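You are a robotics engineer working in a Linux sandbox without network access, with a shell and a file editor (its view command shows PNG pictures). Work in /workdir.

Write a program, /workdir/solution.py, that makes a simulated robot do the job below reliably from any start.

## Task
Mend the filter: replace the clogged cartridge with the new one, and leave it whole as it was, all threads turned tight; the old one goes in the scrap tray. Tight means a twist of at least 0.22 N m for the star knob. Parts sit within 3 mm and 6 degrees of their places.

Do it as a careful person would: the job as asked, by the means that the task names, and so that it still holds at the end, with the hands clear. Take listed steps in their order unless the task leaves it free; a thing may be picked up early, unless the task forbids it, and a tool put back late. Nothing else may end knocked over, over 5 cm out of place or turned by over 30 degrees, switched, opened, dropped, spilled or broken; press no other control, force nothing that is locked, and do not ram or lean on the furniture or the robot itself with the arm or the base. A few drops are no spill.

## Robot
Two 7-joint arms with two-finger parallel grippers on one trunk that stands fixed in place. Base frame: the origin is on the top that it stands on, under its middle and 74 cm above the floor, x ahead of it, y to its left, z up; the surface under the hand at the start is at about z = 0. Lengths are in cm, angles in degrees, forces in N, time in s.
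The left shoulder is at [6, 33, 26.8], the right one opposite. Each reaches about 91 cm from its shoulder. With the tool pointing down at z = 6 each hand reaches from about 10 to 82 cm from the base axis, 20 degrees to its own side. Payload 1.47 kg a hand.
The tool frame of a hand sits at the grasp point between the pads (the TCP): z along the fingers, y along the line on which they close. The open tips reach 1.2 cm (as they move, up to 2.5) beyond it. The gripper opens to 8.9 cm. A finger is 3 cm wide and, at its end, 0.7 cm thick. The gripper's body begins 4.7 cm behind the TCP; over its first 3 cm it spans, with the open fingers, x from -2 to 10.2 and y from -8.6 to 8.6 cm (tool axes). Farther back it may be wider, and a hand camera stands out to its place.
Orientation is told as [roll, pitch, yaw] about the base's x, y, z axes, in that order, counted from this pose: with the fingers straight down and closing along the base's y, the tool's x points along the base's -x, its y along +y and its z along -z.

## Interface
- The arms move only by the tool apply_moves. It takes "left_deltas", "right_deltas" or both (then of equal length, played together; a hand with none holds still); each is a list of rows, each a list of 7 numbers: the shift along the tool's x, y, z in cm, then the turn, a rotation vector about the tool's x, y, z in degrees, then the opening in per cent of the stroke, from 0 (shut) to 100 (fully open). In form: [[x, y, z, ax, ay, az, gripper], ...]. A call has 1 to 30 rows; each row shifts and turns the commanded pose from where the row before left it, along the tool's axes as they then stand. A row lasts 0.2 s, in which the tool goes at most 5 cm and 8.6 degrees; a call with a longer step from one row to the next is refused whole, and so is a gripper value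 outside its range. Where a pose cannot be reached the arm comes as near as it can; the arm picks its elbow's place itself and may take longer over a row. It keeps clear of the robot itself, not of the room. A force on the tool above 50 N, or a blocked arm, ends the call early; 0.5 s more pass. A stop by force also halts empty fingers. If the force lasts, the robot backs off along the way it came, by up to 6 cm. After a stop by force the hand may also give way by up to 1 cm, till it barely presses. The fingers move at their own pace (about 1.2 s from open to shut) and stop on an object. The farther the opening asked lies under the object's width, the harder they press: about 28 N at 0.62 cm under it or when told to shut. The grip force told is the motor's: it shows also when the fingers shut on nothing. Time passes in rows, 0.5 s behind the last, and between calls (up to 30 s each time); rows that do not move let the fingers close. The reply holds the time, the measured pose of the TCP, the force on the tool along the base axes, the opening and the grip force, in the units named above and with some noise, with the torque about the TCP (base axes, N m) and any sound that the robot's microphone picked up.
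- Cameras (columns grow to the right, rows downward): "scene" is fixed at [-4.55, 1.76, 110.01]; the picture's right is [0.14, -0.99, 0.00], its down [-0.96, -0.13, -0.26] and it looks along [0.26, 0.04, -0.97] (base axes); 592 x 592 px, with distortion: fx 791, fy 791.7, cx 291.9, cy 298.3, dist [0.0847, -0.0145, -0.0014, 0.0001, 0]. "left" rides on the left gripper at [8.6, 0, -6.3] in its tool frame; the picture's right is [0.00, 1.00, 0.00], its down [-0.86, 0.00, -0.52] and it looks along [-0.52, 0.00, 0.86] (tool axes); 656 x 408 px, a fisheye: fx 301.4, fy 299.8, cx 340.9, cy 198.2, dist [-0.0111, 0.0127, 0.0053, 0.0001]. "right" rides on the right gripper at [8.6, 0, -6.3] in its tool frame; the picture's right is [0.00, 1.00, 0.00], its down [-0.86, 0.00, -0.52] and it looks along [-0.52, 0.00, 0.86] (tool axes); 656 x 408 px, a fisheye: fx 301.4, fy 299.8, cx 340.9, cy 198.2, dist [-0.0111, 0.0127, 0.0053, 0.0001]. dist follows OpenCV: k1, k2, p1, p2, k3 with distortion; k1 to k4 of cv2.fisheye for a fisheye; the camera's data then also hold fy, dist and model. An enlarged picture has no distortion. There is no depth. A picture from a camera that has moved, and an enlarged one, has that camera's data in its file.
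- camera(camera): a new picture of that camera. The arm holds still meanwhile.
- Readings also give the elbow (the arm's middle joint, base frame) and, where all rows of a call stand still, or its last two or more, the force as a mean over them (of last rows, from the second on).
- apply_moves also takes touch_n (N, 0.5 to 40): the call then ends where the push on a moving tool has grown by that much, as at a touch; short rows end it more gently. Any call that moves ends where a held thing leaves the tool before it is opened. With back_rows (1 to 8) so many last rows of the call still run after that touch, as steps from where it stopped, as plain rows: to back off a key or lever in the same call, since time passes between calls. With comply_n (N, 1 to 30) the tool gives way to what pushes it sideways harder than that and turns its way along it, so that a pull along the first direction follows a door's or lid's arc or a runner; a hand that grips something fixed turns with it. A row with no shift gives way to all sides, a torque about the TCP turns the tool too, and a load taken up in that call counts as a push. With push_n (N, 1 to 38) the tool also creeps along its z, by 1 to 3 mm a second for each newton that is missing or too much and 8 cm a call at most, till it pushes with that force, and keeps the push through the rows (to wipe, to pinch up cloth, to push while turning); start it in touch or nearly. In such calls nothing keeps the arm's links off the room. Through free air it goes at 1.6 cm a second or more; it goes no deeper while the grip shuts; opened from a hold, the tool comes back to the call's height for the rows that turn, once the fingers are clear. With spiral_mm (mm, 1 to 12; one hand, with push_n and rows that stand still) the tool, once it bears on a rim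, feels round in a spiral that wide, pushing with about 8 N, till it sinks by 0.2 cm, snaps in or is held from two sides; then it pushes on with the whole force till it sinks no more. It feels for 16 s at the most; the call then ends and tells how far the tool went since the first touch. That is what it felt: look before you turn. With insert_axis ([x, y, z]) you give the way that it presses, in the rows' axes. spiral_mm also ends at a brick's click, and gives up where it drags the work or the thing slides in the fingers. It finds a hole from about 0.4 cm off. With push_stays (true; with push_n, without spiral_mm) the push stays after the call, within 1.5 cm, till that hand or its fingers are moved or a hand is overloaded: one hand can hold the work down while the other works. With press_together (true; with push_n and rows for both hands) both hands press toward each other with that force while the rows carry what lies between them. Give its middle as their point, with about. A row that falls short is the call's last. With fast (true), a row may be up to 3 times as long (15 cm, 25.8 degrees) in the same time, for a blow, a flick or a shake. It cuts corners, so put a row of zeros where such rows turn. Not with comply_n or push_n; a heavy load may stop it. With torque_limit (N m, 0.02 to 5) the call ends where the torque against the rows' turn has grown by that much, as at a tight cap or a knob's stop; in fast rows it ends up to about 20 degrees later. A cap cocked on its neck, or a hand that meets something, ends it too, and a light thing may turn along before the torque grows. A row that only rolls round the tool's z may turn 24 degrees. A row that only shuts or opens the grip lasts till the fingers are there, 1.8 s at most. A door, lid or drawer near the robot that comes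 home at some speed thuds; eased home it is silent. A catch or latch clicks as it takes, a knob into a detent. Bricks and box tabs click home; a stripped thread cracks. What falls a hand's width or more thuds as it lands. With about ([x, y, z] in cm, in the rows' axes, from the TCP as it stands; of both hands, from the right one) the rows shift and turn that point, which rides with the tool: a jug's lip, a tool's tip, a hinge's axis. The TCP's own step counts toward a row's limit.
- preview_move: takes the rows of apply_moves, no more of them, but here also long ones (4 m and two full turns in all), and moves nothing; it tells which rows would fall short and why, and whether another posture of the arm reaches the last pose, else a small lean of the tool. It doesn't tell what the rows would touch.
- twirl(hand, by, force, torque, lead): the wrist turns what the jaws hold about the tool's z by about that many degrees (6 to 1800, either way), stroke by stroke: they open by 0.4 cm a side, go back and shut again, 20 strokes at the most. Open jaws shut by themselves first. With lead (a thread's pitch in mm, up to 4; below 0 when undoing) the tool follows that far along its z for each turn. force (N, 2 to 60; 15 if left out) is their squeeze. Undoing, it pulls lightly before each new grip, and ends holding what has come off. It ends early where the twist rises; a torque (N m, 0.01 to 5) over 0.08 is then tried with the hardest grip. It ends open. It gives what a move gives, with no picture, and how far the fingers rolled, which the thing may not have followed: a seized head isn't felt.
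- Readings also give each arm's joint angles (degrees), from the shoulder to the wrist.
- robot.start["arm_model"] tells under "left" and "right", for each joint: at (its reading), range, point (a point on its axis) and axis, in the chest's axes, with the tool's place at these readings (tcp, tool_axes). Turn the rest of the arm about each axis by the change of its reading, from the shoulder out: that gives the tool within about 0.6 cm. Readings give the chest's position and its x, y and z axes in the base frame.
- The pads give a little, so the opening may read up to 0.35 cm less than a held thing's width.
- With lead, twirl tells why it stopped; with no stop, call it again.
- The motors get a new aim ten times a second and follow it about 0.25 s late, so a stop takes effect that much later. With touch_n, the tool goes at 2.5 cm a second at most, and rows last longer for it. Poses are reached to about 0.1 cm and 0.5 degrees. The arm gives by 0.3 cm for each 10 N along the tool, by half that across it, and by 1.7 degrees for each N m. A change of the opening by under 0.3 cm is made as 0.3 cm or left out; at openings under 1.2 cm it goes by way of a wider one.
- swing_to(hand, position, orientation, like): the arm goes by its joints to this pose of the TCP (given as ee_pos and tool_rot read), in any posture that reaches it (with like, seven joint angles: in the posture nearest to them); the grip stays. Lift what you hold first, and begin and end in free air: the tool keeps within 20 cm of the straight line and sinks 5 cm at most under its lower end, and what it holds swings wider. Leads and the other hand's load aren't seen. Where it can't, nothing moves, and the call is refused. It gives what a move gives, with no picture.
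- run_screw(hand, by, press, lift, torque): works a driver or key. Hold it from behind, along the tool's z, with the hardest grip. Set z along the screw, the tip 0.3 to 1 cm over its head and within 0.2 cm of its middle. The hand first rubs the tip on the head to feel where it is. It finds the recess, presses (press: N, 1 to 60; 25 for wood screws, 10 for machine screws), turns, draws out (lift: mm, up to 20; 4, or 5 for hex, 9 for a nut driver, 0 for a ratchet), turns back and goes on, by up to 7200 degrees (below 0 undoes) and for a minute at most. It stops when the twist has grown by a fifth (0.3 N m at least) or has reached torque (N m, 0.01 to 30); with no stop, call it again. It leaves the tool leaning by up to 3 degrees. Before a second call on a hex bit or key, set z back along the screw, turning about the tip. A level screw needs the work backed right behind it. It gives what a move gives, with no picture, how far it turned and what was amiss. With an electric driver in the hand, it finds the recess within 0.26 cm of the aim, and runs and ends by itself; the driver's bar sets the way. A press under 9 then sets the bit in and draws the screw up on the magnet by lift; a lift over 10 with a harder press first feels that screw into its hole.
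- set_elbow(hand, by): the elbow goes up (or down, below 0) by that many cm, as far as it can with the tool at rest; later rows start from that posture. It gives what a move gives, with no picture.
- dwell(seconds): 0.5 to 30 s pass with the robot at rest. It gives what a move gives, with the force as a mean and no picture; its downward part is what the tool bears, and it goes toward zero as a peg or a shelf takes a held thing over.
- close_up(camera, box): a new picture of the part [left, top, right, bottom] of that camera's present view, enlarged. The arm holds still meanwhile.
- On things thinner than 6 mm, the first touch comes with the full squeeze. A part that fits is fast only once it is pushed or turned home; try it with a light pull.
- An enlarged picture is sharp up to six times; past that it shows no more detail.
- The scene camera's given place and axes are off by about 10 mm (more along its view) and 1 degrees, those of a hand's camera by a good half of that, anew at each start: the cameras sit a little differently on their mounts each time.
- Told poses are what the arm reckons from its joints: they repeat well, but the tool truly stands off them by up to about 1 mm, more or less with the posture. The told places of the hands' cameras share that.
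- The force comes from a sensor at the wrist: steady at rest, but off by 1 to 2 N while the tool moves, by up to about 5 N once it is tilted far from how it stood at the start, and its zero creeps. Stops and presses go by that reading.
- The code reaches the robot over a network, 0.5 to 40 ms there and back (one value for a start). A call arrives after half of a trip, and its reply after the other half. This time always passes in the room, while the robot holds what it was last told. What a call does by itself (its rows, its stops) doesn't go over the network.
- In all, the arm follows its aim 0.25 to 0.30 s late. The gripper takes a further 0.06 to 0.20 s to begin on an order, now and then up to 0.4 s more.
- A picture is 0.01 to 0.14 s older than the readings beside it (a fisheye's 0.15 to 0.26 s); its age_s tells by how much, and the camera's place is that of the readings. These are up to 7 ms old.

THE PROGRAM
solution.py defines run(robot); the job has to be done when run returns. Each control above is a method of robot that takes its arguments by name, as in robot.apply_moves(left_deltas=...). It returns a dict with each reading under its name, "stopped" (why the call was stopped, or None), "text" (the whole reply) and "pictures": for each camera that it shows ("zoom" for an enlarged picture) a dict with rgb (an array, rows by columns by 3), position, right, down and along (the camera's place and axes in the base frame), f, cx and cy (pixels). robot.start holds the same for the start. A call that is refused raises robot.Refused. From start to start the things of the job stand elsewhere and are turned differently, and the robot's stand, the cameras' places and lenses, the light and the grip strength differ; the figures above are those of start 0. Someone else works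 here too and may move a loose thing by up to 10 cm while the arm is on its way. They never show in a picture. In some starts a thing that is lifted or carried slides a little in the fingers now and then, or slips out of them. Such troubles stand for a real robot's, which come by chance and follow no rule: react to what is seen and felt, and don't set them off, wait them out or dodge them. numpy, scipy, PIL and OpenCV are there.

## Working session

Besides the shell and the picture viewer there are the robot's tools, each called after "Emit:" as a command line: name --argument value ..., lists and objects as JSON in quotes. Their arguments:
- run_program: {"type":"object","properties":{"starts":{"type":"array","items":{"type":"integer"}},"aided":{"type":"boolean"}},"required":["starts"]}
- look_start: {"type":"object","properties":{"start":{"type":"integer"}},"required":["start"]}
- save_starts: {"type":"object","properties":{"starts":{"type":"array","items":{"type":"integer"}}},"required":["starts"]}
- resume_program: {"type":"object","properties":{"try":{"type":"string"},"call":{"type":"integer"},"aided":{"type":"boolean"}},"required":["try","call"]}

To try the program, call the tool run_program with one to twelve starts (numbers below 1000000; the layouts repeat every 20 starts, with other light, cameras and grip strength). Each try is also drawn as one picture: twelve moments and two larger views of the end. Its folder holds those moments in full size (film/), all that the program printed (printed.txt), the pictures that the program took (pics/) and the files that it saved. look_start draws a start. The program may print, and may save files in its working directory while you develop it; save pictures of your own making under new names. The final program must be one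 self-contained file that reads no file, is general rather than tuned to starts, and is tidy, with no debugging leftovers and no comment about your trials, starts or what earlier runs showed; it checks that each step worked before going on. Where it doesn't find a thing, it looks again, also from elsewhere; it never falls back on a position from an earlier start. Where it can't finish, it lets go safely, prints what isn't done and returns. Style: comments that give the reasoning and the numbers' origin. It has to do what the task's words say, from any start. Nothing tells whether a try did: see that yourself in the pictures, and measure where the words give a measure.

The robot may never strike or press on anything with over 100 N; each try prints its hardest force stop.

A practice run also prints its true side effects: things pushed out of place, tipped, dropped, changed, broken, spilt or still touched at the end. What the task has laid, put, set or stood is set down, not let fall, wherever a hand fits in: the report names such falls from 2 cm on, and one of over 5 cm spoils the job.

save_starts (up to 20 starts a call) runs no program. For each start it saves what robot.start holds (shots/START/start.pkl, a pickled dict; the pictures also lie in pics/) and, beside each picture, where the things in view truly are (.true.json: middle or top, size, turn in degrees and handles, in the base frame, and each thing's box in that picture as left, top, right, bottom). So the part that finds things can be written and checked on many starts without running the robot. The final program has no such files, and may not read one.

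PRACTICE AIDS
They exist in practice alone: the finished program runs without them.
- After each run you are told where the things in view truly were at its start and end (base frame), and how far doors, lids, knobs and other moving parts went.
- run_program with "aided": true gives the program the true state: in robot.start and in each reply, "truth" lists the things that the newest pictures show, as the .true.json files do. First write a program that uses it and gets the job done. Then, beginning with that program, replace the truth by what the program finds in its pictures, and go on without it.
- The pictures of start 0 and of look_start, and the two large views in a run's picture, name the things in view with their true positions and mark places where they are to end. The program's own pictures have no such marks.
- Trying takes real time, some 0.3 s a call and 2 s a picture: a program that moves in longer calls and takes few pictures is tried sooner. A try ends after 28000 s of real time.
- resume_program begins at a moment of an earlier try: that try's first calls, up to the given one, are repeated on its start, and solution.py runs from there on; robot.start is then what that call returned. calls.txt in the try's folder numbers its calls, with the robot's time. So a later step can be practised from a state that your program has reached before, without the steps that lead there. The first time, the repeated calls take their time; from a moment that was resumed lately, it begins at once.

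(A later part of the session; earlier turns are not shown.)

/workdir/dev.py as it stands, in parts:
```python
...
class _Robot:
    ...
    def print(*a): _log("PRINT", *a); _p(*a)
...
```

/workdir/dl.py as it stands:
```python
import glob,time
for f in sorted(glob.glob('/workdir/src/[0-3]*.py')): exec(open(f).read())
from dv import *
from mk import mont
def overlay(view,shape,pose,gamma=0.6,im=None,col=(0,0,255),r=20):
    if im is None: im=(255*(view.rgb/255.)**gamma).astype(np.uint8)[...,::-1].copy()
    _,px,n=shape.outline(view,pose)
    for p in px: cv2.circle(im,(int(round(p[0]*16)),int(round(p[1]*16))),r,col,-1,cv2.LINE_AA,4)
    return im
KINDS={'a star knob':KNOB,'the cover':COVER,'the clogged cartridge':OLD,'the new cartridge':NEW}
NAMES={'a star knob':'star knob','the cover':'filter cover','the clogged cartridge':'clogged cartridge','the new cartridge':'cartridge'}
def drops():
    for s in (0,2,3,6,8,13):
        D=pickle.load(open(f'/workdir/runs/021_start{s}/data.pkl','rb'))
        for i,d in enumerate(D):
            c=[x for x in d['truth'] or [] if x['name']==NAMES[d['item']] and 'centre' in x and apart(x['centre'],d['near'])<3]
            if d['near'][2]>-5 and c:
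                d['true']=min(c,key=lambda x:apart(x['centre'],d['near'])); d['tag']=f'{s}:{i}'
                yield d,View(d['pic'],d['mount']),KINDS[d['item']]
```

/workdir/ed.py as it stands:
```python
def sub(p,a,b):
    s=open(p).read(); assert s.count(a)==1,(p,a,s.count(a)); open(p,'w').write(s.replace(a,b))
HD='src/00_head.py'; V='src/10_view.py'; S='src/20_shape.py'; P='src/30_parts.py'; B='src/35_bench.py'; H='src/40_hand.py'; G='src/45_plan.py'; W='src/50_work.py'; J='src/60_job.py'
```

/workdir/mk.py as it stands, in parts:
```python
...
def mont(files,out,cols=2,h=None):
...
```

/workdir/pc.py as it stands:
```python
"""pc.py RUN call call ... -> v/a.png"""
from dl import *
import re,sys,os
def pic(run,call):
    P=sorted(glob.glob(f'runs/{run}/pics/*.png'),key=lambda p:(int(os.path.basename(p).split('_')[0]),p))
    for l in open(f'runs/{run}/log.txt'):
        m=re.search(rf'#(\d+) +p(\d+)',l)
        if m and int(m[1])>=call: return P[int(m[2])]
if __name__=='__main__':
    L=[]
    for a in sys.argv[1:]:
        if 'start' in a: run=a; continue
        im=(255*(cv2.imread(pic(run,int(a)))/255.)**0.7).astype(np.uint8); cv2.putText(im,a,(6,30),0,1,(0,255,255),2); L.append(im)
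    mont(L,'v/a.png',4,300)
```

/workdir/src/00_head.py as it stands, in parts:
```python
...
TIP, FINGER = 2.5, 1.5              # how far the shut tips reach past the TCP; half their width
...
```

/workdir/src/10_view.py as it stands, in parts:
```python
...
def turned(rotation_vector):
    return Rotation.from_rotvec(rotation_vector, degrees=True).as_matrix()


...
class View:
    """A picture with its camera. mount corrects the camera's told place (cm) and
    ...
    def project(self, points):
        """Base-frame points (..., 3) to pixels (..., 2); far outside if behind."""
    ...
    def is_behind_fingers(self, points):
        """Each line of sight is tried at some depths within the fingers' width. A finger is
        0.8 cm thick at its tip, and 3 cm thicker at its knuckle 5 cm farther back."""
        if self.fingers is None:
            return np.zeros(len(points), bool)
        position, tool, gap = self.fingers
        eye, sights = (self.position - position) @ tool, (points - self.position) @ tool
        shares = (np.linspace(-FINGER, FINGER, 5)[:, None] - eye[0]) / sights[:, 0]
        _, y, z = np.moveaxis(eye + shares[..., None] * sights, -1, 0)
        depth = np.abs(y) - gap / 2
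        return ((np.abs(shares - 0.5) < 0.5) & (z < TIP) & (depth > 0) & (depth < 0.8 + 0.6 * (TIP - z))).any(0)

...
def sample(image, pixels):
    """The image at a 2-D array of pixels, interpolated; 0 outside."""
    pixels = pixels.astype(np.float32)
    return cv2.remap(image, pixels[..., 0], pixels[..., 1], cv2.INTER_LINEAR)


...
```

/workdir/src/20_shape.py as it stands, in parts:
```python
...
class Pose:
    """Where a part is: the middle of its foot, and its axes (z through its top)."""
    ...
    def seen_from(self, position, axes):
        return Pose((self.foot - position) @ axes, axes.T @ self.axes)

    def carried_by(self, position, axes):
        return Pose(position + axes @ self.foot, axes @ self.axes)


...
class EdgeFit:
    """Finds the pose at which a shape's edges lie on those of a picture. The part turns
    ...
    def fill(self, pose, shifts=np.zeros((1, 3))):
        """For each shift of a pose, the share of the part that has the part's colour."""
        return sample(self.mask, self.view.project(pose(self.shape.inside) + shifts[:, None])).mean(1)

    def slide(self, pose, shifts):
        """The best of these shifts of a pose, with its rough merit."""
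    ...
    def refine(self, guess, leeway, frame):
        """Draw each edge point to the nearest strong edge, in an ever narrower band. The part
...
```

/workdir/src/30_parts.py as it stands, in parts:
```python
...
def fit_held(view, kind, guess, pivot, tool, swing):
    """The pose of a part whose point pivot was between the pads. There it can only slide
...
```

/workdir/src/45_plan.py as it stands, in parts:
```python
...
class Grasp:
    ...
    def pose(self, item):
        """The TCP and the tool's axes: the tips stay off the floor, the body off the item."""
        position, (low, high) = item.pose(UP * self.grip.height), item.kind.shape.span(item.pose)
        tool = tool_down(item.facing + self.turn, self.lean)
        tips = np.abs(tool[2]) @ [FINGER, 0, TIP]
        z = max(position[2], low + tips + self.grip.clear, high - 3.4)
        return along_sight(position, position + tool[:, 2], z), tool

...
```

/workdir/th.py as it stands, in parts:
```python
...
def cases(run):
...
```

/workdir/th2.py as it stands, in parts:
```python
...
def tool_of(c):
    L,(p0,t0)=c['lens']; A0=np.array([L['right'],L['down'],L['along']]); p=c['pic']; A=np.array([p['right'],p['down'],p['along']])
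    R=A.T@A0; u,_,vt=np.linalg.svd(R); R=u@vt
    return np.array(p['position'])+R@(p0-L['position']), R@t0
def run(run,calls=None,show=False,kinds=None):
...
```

View /workdir/v/a.png

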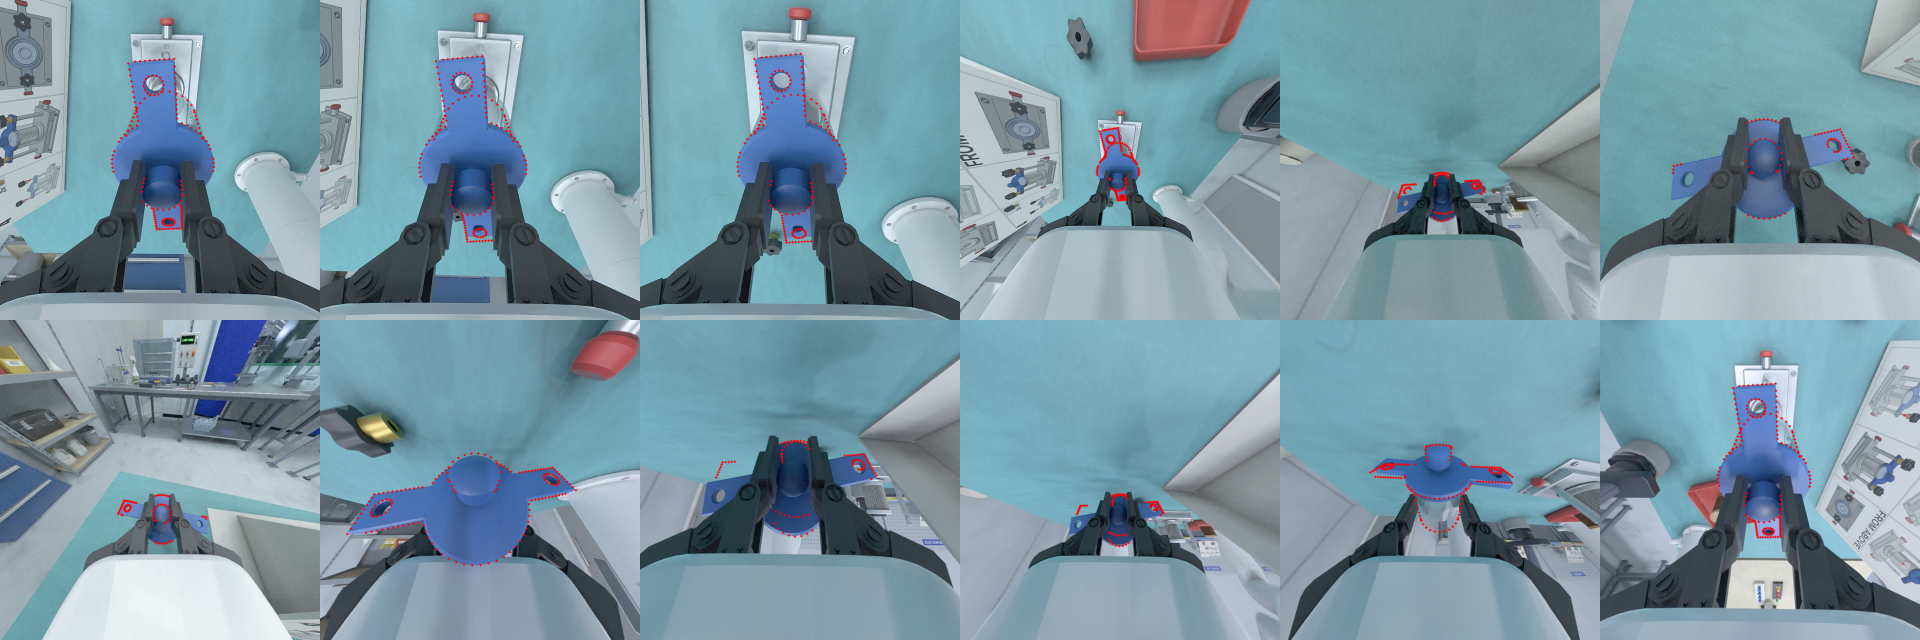

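```bash
cd /workdir; cat > th3.py <<'E'
from th2 import *
L=[]
for run_,call in(('036_start103',286),('036_start104',344),('036_start106',437)):
    c=[c for c in cases(run_) if c['call']==call][0]; pos,tool=tool_of(c); v=View(c['pic'],c['mount']); g=c['gap']
    im=(255*(v.rgb/255.)**.6).astype(np.uint8)[...,::-1].copy()
    for x,col in((1.5,(0,0,255)),(0,(0,255,0)),(-1.5,(255,0,0))):
        for z in np.arange(-4,2.6,0.5):
            for d in (0,0.8+0.6*(2.5-z)):
                for s in(-1,1):
                    p=v.project(pos+tool@np.array([x,s*(g/2+d),z])); cv2.circle(im,(int(p[0]),int(p[1])),3 if z%2==0 else 2,col,-1)
    L.append(im)
mont(L,'v/a.png',3,600)
E
python th3.py
```

```text
(no output)
```

View /workdir/v/a.png

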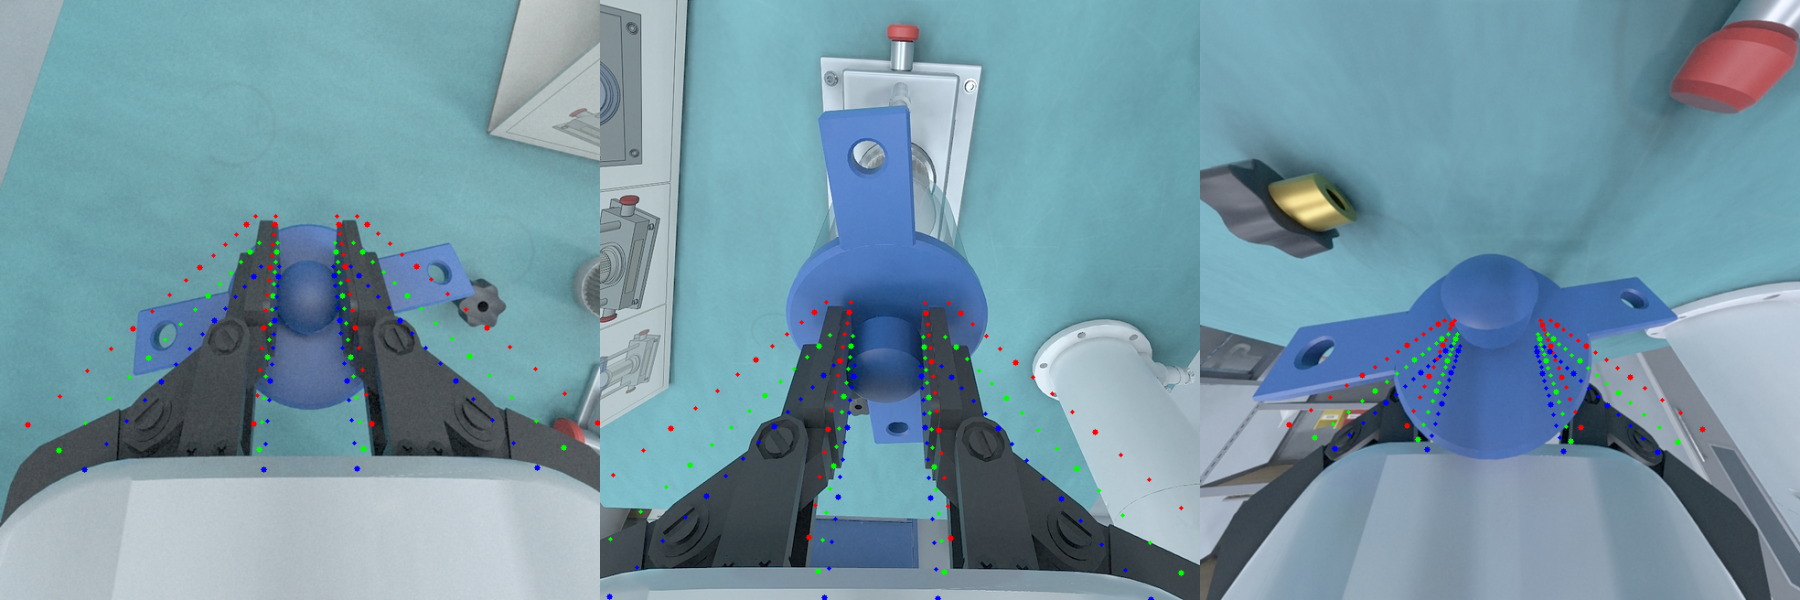

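```bash
cd /workdir; cat > p3.py <<'E'
from ed import *
sub(V,"0.8 cm thick at its tip, and 3 cm thicker at its knuckle 5 cm farther back.","0.7 cm thick at its tip, and thickens by a quarter of the way toward its knuckle.")
sub(V,"(depth < 0.8 + 0.6 * (TIP - z))","(depth < 0.7 + (TIP - z) / 4)")
sub(S,'''        return sample(self.mask, self.view.project(pose(self.shape.inside) + shifts[:, None])).mean(1)
''','''        points = pose(self.shape.inside)
        seen = ~self.view.is_behind_fingers(points)
        return sample(self.mask, self.view.project(points + shifts[:, None])) @ seen / max(seen.sum(), 1)
''')
E
python p3.py; python th2.py
```

```text
104 340 blue was [0.01, 0.1, 11.09] 0.2 now 0.72 [-0.53 -0.02 11.13] lean 3 spin 5.5 0.5s wide 0.72 [-0.53 -0.02 11.13] lean 3 spin 5.5
104 344 blue was [-0.09, 0.15, 11.19] 0.8 now 0.72 [-0.59 -0.06 11.13] lean 4 spin 5.5 0.5s wide 0.72 [-0.59 -0.06 11.13] lean 4 spin 5.5
104 352 blue was [-0.23, 0.08, 11.17] 1.5 now 0.72 [-0.72 -0.03 11.12] lean 5 spin 5.7 0.5s wide 0.72 [-0.72 -0.03 11.12] lean 5 spin 5.7
104 357 blue was [5.28, 0.05, 10.31] -28.1 now 0.73 [-0.5  -0.12 11.18] lean 3 spin 9.4 0.4s wide 0.73 [-0.5  -0.12 11.18] lean 3 spin 9.4
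103 275 blue was [-5.62, 0.08, 9.54] 17.3 now 0.41 [-10.51   0.06   3.17] lean 85 spin 68.2 0.4s wide 0.53 [-9.08  0.08 -0.46] lean 101 spin 75.1
103 286 blue was [-9.55, 0.09, 5.35] 61.4 now 0.85 [-9.76  0.14  5.15] lean 63 spin 78.5 0.5s wide 0.81 [-9.63  0.11  5.33] lean 61 spin 78.5
103 338 blue was [-9.61, -0.01, 5.01] 63.1 now 0.65 [-9.69 -0.01  4.98] lean 63 spin 78.8 0.4s wide 0.65 [-9.69 -0.01  4.98] lean 63 spin 78.8
106 437 blue was [-2.28, -0.11, 1.47] 65.4 now 0.69 [-2.33 -0.06  1.43] lean 66 spin 79.1 0.5s wide 0.50 [-2.35  0.01  1.56] lean 65 spin 81.2
106 543 blue was [-9.95, -0.08, 2.6] 81.7 now 0.82 [-9.78 -0.2   4.79] lean 63 spin 79.3 0.5s wide 0.47 [-10.03  -0.25  -0.5 ] lean 102 spin 74.5
106 558 blue was [-9.34, -0.02, 0.76] 92.9 now 0.79 [-9.89 -0.16  4.56] lean 65 spin 79.0 0.4s wide 0.50 [-9.54  0.15 -0.51] lean 101 spin 75.6
106 692 blue was [-0.85, 0.07, -2.23] 138.9 now 0.39 [-2.8   0.04  2.43] lean 86 spin 85.9 0.5s wide 0.39 [-2.8   0.04  2.43] lean 86 spin 85.9
106 741 blue was [0.6, 0.09, 11.18] -4.9 now 0.78 [-0.18  0.02 11.07] lean 1 spin 3.6 0.5s wide 0.78 [-0.18  0.02 11.07] lean 1 spin 3.6
```

View /workdir/v/a.png

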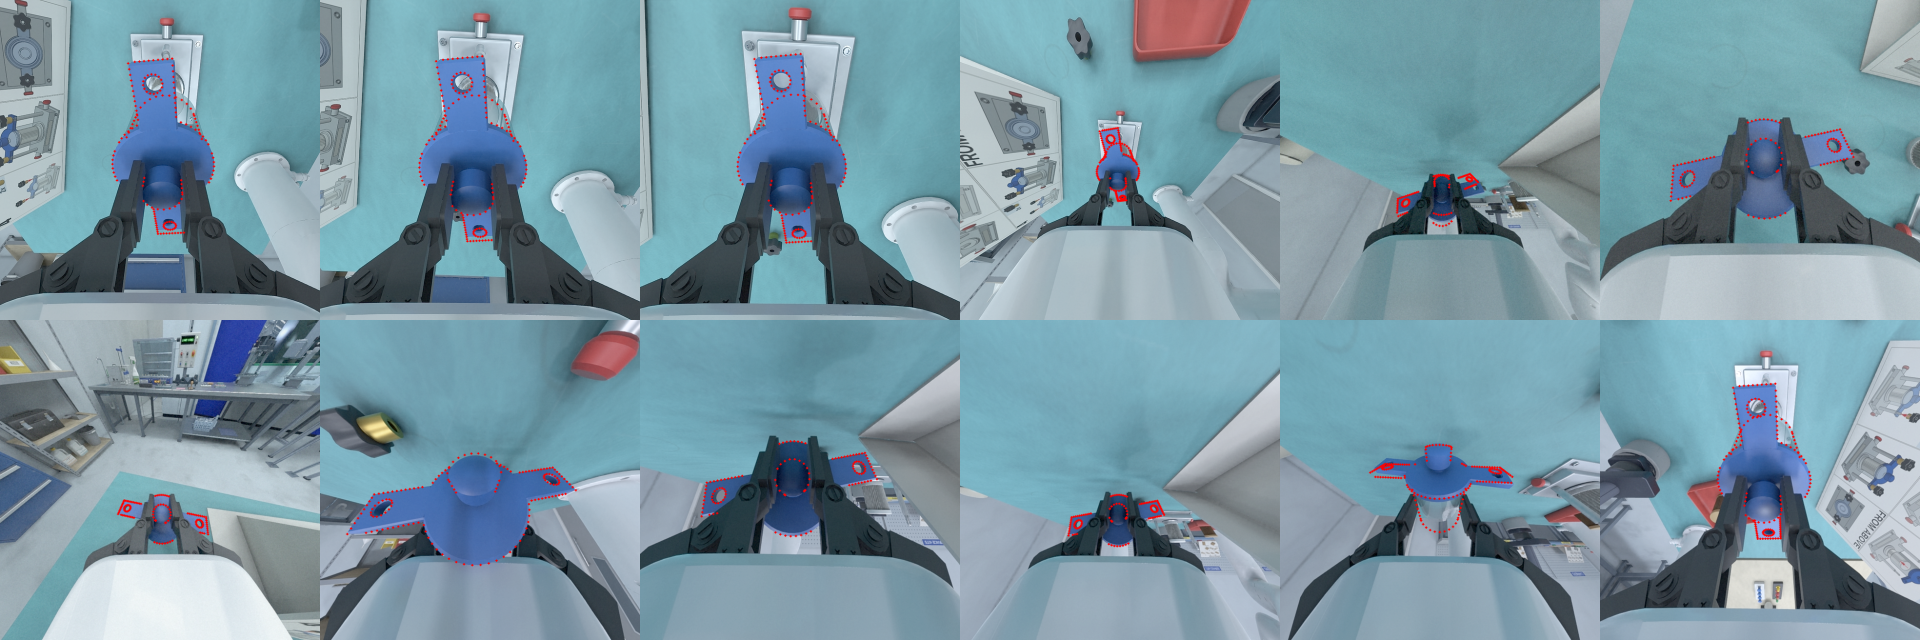

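```bash
cd /workdir; cat > th4.py <<'E'
from th2 import *
c=[c for c in cases('036_start103') if c['call']==275][0]; pos,tool=tool_of(c); v=View(c['pic'],c['mount']); v.fingers=pos,tool,c['gap']
ax=turned([0,-63,0])@FINGERS_DOWN@turned(UP*78)
for sp in (78,102):
    ax=turned([0,-63,0])@FINGERS_DOWN@turned(UP*sp)
    g=Pose([-9.72,0.1,5.1],ax).carried_by(pos,tool)
    f=EdgeFit(v,COVER,UP*10.8,g(UP*10.8)); r=f.refine(g,[1,.2,2,.3,15,0],tool); print(r[1:],f.fill(r[0]),f.scale, f.slide(g,np.zeros((1,3)))[0])
E
python th4.py; cat > th5.py <<'E'
from th2 import *
for r in sys.argv[1:]: run(r)
E
(python th5.py 036_start10{1,2,5,7} > v/h1.txt & python th5.py 036_start1{08,09,10,11} > v/h2.txt; wait); cat v/h1.txt v/h2.txt | python3 -c "
import sys,re,collections,numpy as np
R=collections.defaultdict(list)
for l in sys.stdin:
    m=re.match(r'(\d+) (\d+) (\w+) was (\[.*?\]) (\S+) now (\S+) \[(.*?)\] lean (\S+) spin (\S+) (\S+)s',l)
    d=np.array(m[7].split(),float)-eval(m[4]); R[m[3]].append((float(m[6]),*d,float(m[10])))
    if np.abs(d).max()>0.15 or float(m[6])<0.62: print(l.strip())
for k,v in R.items():
    v=np.array(v); print(k,len(v),np.sort(v[:,0])[[0,1,2,len(v)//2]],v[:,1:4].mean(0).round(3),v[:,1:4].std(0).round(3),v[:,4].mean().round(2))
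"
```

```text
(np.float64(0.39489044378545907), np.float64(66.93756789112658)) [0.42578125] 14.63580845744372 11.760585253281917
(np.float64(0.7360682038113991), np.float64(69.65691792669122)) [0.42675781] 14.63580845744372 39.67534756802414
101 231 blue was [-0.15, -0.08, 10.81] 0.3 now 0.73 [-0.25 -0.26 10.84] lean 1 spin 0.0 0.5s
101 235 blue was [-0.21, -0.11, 10.82] 0.6 now 0.74 [-0.39  0.14 10.91] lean 1 spin -0.2 0.5s
101 242 blue was [-0.2, -0.06, 10.81] 0.8 now 0.75 [-0.41  0.03 10.92] lean 1 spin -0.3 0.5s
101 369 blue was [0.03, -0.11, 11.11] 0.3 now 0.76 [-0.13 -0.21 11.14] lean 0 spin -2.6 0.5s
101 374 blue was [0.06, -0.14, 11.1] 0.2 now 0.77 [-1.500e-01  1.000e-02  1.115e+01] lean 0 spin -2.7 0.5s
101 377 blue was [-0.03, -0.15, 11.09] 0.7 now 0.78 [-0.22 -0.08 11.13] lean 1 spin -2.6 0.5s
101 414 dark was [0.26, 0.05, 2.75] -0.5 now 0.85 [ 0.08 -0.06  2.76] lean -0 spin -7.1 0.5s
102 234 blue was [-0.13, 0.05, 10.93] 1.0 now 0.73 [-0.4   0.06 10.94] lean 1 spin -0.2 0.5s
102 242 blue was [-0.28, -0.1, 10.93] 1.7 now 0.73 [-0.48 -0.   10.95] lean 2 spin -0.2 0.5s
102 275 tan was [-0.08, -0.07, 5.53] 0.6 now 0.81 [-0.28  0.07  5.56] lean 1 spin -0.0 0.3s
102 281 tan was [-0.12, -0.09, 5.58] 0.7 now 0.82 [-0.31  0.06  5.57] lean 1 spin -0.0 0.3s
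102 288 tan was [-0.06, -0.06, 5.52] 0.8 now 0.85 [-0.25  0.08  5.53] lean 1 spin -0.0 0.3s
102 391 blue was [-0.02, 0.27, 10.82] -0.2 now 0.77 [-0.09  0.11 10.87] lean -1 spin 0.0 0.5s
102 396 blue was [-0.17, 0.3, 10.83] 0.7 now 0.78 [-0.43  0.18 10.91] lean 1 spin 0.0 0.4s
102 422 dark was [0.04, 0.11, 2.81] 0.1 now 0.87 [-0.12  0.09  2.82] lean 0 spin 10.7 0.5s
102 426 dark was [0.1, 0.09, 2.8] 0.2 now 0.88 [-0.09  0.08  2.8 ] lean 0 spin 10.6 0.5s
102 433 dark was [0.05, 0.12, 2.83] 0.2 now 0.88 [-0.11  0.09  2.82] lean 0 spin 10.9 0.5s
105 220 blue was [-0.12, -0.17, 10.92] 1.2 now 0.78 [-0.3   0.02 10.97] lean 2 spin -0.2 0.5s
105 225 blue was [-0.19, -0.1, 10.95] 1.5 now 0.79 [-0.33  0.08 10.98] lean 2 spin -0.2 0.5s
105 269 tan was [0.02, -0.06, 5.53] 0.4 now 0.83 [0.02 0.1  5.48] lean 1 spin -0.0 0.3s
107 221 blue was [-0.17, -0.0, 10.83] 1.0 now 0.72 [-0.7  -0.05 10.8 ] lean 4 spin -0.2 0.5s
107 340 blue was [0.01, -0.08, 10.86] -0.1 now 0.73 [-0.3  0.  10.9] lean 1 spin -0.0 0.5s
108 229 blue was [-0.16, -0.0, 10.85] 0.5 now 0.75 [-0.09  0.16 10.85] lean 1 spin -0.0 0.5s
108 233 blue was [-0.26, -0.03, 10.86] 1.0 now 0.73 [-0.11 -0.03 10.86] lean 1 spin -0.0 0.5s
108 277 tan was [0.02, 0.09, 5.57] 0.6 now 0.83 [-0.16 -0.08  5.57] lean 1 spin 0.0 0.3s
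108 283 tan was [0.05, 0.09, 5.54] 0.5 now 0.84 [-0.14 -0.07  5.57] lean 0 spin -0.0 0.3s
108 290 tan was [0.05, 0.11, 5.52] 0.5 now 0.85 [-0.14 -0.07  5.56] lean 1 spin -0.0 0.3s
108 363 blue was [-0.12, 0.22, 10.92] 1.0 now 0.77 [-6.000e-02 -1.000e-02  1.089e+01] lean 1 spin 0.2 0.4s
108 368 blue was [-0.12, 0.23, 10.93] 0.9 now 0.77 [-0.04  0.05 10.88] lean 0 spin 0.2 0.5s
108 371 blue was [0.01, 0.27, 10.85] 0.0 now 0.76 [ 0.05 -0.11 10.87] lean -0 spin 0.2 0.5s
109 267 tan was [0.02, 0.09, 5.59] 0.5 now 0.78 [-0.05 -0.08  5.53] lean 1 spin 0.0 0.3s
109 273 tan was [0.04, 0.11, 5.56] 0.4 now 0.79 [-0.04 -0.06  5.52] lean 1 spin -0.0 0.3s
109 280 tan was [-0.21, 0.06, 5.62] 1.6 now 0.81 [-0.02 -0.06  5.51] lean 1 spin 0.0 0.3s
109 354 blue was [-0.07, -0.02, 10.8] 0.1 now 0.78 [ 0.08 -0.08 10.85] lean -0 spin 0.4 0.5s
110 223 blue was [-0.03, 0.08, 10.83] 0.4 now 0.79 [-0.26  0.05 10.86] lean 1 spin -0.3 0.6s
110 227 blue was [0.01, 0.11, 10.82] 0.4 now 0.75 [-0.15  0.15 10.79] lean 1 spin -0.0 0.6s
110 264 tan was [-0.17, -0.05, 5.57] 0.8 now 0.81 [-0.02  0.1   5.57] lean 1 spin -0.0 0.3s
110 270 tan was [-0.18, -0.05, 5.57] 0.8 now 0.84 [-0.02  0.1   5.56] lean 1 spin -0.0 0.3s
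110 277 tan was [-0.47, -0.01, 5.71] 2.6 now 0.84 [0.01 0.09 5.55] lean 1 spin -0.0 0.3s
110 382 blue was [-0.23, -0.29, 10.85] 0.7 now 0.79 [-0.31 -0.08 10.87] lean 1 spin -0.2 0.5s
111 267 tan was [-0.06, 0.11, 5.59] 0.3 now 0.85 [-0.01 -0.14  5.58] lean 0 spin -0.0 0.3s
111 273 tan was [-0.1, 0.1, 5.59] 0.3 now 0.87 [ 0.01 -0.14  5.58] lean 0 spin -0.0 0.3s
111 278 tan was [-0.45, 0.11, 5.73] 2.3 now 0.88 [-0.02 -0.15  5.57] lean 0 spin -0.0 0.3s
111 318 pale was [1.47, -0.04, 5.2] -15.7 now 0.51 [-5.4   0.29  2.04] lean 70 spin -8.0 0.3s
111 323 pale was [1.46, -0.03, 5.21] -15.5 now 0.55 [-4.97 -0.01  3.36] lean 55 spin -0.0 0.3s
111 328 pale was [1.55, -0.03, 5.16] -15.6 now 0.47 [-5.33  0.05  3.39] lean 56 spin 0.0 0.3s
111 396 blue was [-0.14, -0.14, 11.05] 0.8 now 0.77 [ 0.03 -0.1  11.  ] lean 0 spin -3.1 0.5s
blue 48 [0.72 0.73 0.73 0.77] [-0.07   0.007  0.009] [0.138 0.119 0.041] 0.5
tan 51 [0.77 0.78 0.79 0.82] [-0.02   0.028 -0.021] [0.13  0.121 0.041] 0.3
pale 26 [0.47 0.51 0.55 0.74] [-0.8   -0.007 -0.275] [2.143 0.085 0.749] 0.3
dark 45 [0.79 0.79 0.8  0.83] [-0.038 -0.027 -0.01 ] [0.083 0.055 0.026] 0.53
```

```bash
cd /workdir; cat > th6.py <<'E'
from th2 import *
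for run_,call in (('036_start111',267),('036_start108',371),('036_start107',221),('036_start102',275)):
    c=[c for c in cases(run_) if c['call']==call][0]; pos,tool=tool_of(c); kind=c['kind']
    print(run_,call,c['foot'],c['mount'].round(2),pos.round(2), c['pic']['f'], c['pic']['rgb'].shape)
    for fing in (0,1):
      for piv in (kind.top[0],c['h']):
        v=View(c['pic'],c['mount']); v.fingers=(pos,tool,c['gap']) if fing else None
        g=Pose([0,0,c['h']],FINGERS_DOWN).carried_by(pos,tool)
        r=fit_held(v,kind,g,UP*piv,tool,18); h=r[0].seen_from(pos,tool); print('  ',fing,piv,round(r[1],2),h.foot.round(2),h(UP*kind.top[0]).round(2),r[0].foot.round(2))
    os.system(f'grep -E "#{call} .*fit_held" runs/{run_}/log.txt')
E
python th6.py
```

```text
 794.3 #267 p51     fit_held() -> (P[29.04, -17.11, 17.4] tilt 0.5 spin -1, 0.83) 
 945.1 #371 p69     fit_held() -> (P[23.78, 7.03, 2.36] tilt 1.4 spin 90, 0.70) 
 726.2 #221 p44    fit_held() -> (P[38.89, 41.95, 12.22] tilt 0.9 spin -164, 0.66) 
 827.4 #275 p51     fit_held() -> (P[32.85, -29.94, 17.46] tilt 0.3 spin -148, 0.82) 
036_start111 267 [-0.06, 0.11, 5.59] [ 0.01 -0.15  0.35 -0.5  -0.42  0.13] [ 29.15 -17.22  22.99] 533.8 (656, 656, 3)
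   0 6.4 0.84 [-0.02 -0.14  5.6 ] [ 0.01 -0.16 -0.8 ] [ 29.04 -17.11  17.4 ]
   0 5.5 0.84 [-0.01 -0.14  5.59] [ 0.02 -0.16 -0.81] [ 29.05 -17.1   17.41]
   1 6.4 0.86 [-0.01 -0.14  5.59] [ 0.02 -0.16 -0.81] [ 29.05 -17.1   17.41]
   1 5.5 0.85 [-0.01 -0.14  5.58] [ 0.02 -0.16 -0.82] [ 29.05 -17.1   17.41]
036_start108 371 [0.01, 0.27, 10.85] [ 0.03  0.11 -0.88  0.08  0.32 -0.02] [23.91  6.94 13.22] 405.1 (656, 656, 3)
   0 8.1 0.71 [ 0.06 -0.03 10.86] [ 0.03 -0.03  2.76] [23.96  7.01  2.36]
   0 10.8 0.72 [ 0.04 -0.1  10.87] [ 0.03 -0.03  2.77] [24.02  7.03  2.35]
   1 8.1 0.76 [ 6.000e-02 -1.000e-02  1.086e+01] [ 0.03 -0.03  2.76] [23.93  7.01  2.36]
   1 10.8 0.76 [ 0.05 -0.11 10.87] [ 0.03 -0.03  2.77] [24.03  7.02  2.35]
036_start107 221 [-0.17, -0.0, 10.83] [-0.26 -0.75 -0.81  0.38 -0.36  0.23] [39.13 41.92 23.03] 364.7 (656, 656, 3)
   0 8.1 0.69 [-0.38 -0.04 10.86] [-0.16 -0.02  2.76] [38.83 41.82 12.18]
   0 10.8 0.69 [-0.7  -0.08 10.8 ] [-0.17 -0.02  2.72] [38.51 41.77 12.23]
   1 8.1 0.73 [-0.35  0.03 10.85] [-0.15 -0.02  2.75] [38.87 41.77 12.19]
   1 10.8 0.72 [-0.7  -0.05 10.8 ] [-0.17 -0.02  2.72] [38.51 41.74 12.23]
036_start102 275 [-0.08, -0.07, 5.53] [ 0.26 -0.69 -0.73  0.14  0.07 -0.6 ] [ 33.09 -29.85  23.02] 570.7 (656, 656, 3)
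   0 6.4 0.82 [-0.29  0.07  5.56] [-0.2   0.06 -0.84] [ 32.85 -29.94  17.46]
   0 5.5 0.81 [-0.29  0.07  5.56] [-0.2   0.06 -0.84] [ 32.85 -29.94  17.46]
   1 6.4 0.82 [-0.28  0.07  5.56] [-0.2   0.06 -0.84] [ 32.86 -29.94  17.46]
   1 5.5 0.81 [-0.28  0.07  5.56] [-0.2   0.06 -0.84] [ 32.86 -29.94  17.46]
```

```bash
cd /workdir; cat > th7.py <<'E'
from pc import *
for s in range(8):
    S=pickle.load(open(f'shots/{s}/start.pkl','rb'))
    o=[]
    for h in('left','right'):
        t=Rotation.from_euler('xyz',S[h+'_tool_rot'],degrees=True).as_matrix()@FINGERS_DOWN
        p=S['pictures'][h]; o.append(((np.array(p['position'])-S[h+'_ee_pos'])@t).round(2)); o.append((np.array(p['along'])@t).round(3))
    print(s,*o)
E
python th7.py; grep -n "mount\|trust" old/*.py 2>/dev/null | head -0; grep -E "#(26[0-9]) " runs/036_start111/log.txt | cut -c1-140
```

```text
0 [ 8.55  0.04 -6.29] [-0.518  0.001  0.856] [ 8.75  0.07 -6.34] [-0.518  0.001  0.855]
1 [ 8.6  -0.06 -6.3 ] [-0.518 -0.001  0.856] [ 8.5   0.08 -6.35] [-0.517 -0.001  0.856]
2 [ 8.55  0.02 -6.3 ] [-0.516  0.     0.857] [ 8.66  0.09 -6.16] [-0.516 -0.001  0.857]
3 [ 8.6   0.06 -6.31] [-0.518  0.     0.856] [ 8.74 -0.03 -6.34] [-0.518  0.     0.855]
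4 [ 8.59  0.01 -6.32] [-0.517  0.002  0.856] [ 8.68 -0.03 -6.31] [-0.517  0.     0.856]
5 [ 8.6  -0.05 -6.31] [-0.518 -0.001  0.856] [ 8.49  0.07 -6.33] [-0.518  0.     0.855]
6 [ 8.62  0.04 -6.26] [-0.517 -0.     0.856] [ 8.66 -0.07 -6.35] [-0.517 -0.     0.856]
7 [ 8.63  0.07 -6.27] [-0.518  0.     0.856] [ 8.77 -0.09 -6.32] [-0.518  0.001  0.855]
 784.6 #260 p49    close_on(clogged, G(right h5.5 turn 300 lean 0)) -> True 
 784.6 #260 p49   put_in_tray()
 792.1 #264 p50    spot_tray(.) -> True [29.0, -17.0, 0.4]
 794.3 #267 p51     fit_held() -> (P[29.04, -17.11, 17.4] tilt 0.5 spin -1, 0.83) 
 794.3 #267 p51    check_load() -> True held P[-0.06, 0.11, 5.59] tilt 179.7 spin 30 lean 0.3 gap 4.87
 800.6 #269 p51    feel_down(11.60, 0.50) -> False [29.03, -16.88, 11.67] gap 4.87 rolled 
```

```bash
cd /workdir; cat > th8.py <<'E'
from th2 import *
old=EdgeFit.refine; Ls=[]
def rec(self,*a):
    r=old(self,*a); h=r[0].seen_from(pos,tool); R.append((round(np.degrees(np.arctan2(h.axes[0,2],-h.axes[2,2])),1),round((r[1]-.9*.33)*r[2]+65*self.fill(r[0])[0],1),r[0])); return r
EdgeFit.refine=rec
for run_,call in (('036_start107',221),('036_start104',340),('036_start104',344),('036_start102',396),('036_start101',235),('036_start105',220)):
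    c=[c for c in cases(run_) if c['call']==call][0]; pos,tool=tool_of(c); kind=c['kind']; R=[]
    v=View(c['pic'],c['mount']); v.fingers=(pos,tool,c['gap'])
    g=Pose([0,0,c['h']],FINGERS_DOWN).carried_by(pos,tool)
    r=fit_held(v,kind,g,UP*c['h'],tool,18); print(run_,call,sorted({(float(a),float(b)) for a,b,_ in R}))
    if call in(221,344):
        for p in (min(R,key=lambda r:abs(r[0]-.5))[2],r[0]): Ls.append(overlay(v,kind.shape,p,r=14)[60:400,180:500])
mont(Ls,'v/a.png',4,500)
E
python th8.py
```

```text
036_start107 221 [(-5.0, 77.0), (-5.0, 79.8), (-3.1, 84.5), (0.8, 81.5), (1.1, 80.5), (1.1, 92.6), (1.3, 94.2), (3.8, 95.4), (4.1, 79.0), (4.2, 83.2), (7.1, 87.4)]
036_start104 340 [(-10.7, 78.3), (-6.4, 81.2), (-5.4, 81.5), (-4.1, 91.1), (-0.4, 81.8), (-0.2, 81.1), (0.1, 82.1), (0.1, 95.5), (0.6, 80.4), (3.5, 95.9), (8.9, 82.7)]
036_start104 344 [(-10.5, 76.9), (-8.8, 79.9), (-6.6, 72.8), (-6.5, 70.4), (-2.7, 78.1), (-1.3, 79.2), (-0.1, 90.3), (0.3, 76.6), (0.4, 76.3), (3.8, 95.5), (9.1, 83.6)]
036_start102 396 [(-4.8, 81.2), (-3.8, 89.1), (1.2, 99.7), (1.2, 99.8), (1.9, 85.2), (2.2, 86.7), (3.7, 94.7), (4.4, 87.7), (4.6, 86.2), (7.6, 88.0), (11.6, 80.9)]
036_start101 235 [(-5.8, 71.3), (-2.8, 90.4), (1.0, 95.6), (1.2, 77.5), (1.3, 80.4), (1.4, 97.2), (4.2, 92.4), (5.1, 82.5), (9.0, 84.7), (9.8, 78.5), (12.2, 83.0)]
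036_start105 220 [(-5.3, 80.2), (-5.3, 80.3), (-2.7, 96.1), (-2.2, 83.2), (0.8, 98.6), (0.9, 97.2), (1.2, 83.7), (1.7, 99.5), (4.4, 81.6), (4.4, 81.7), (12.5, 81.3)]
```

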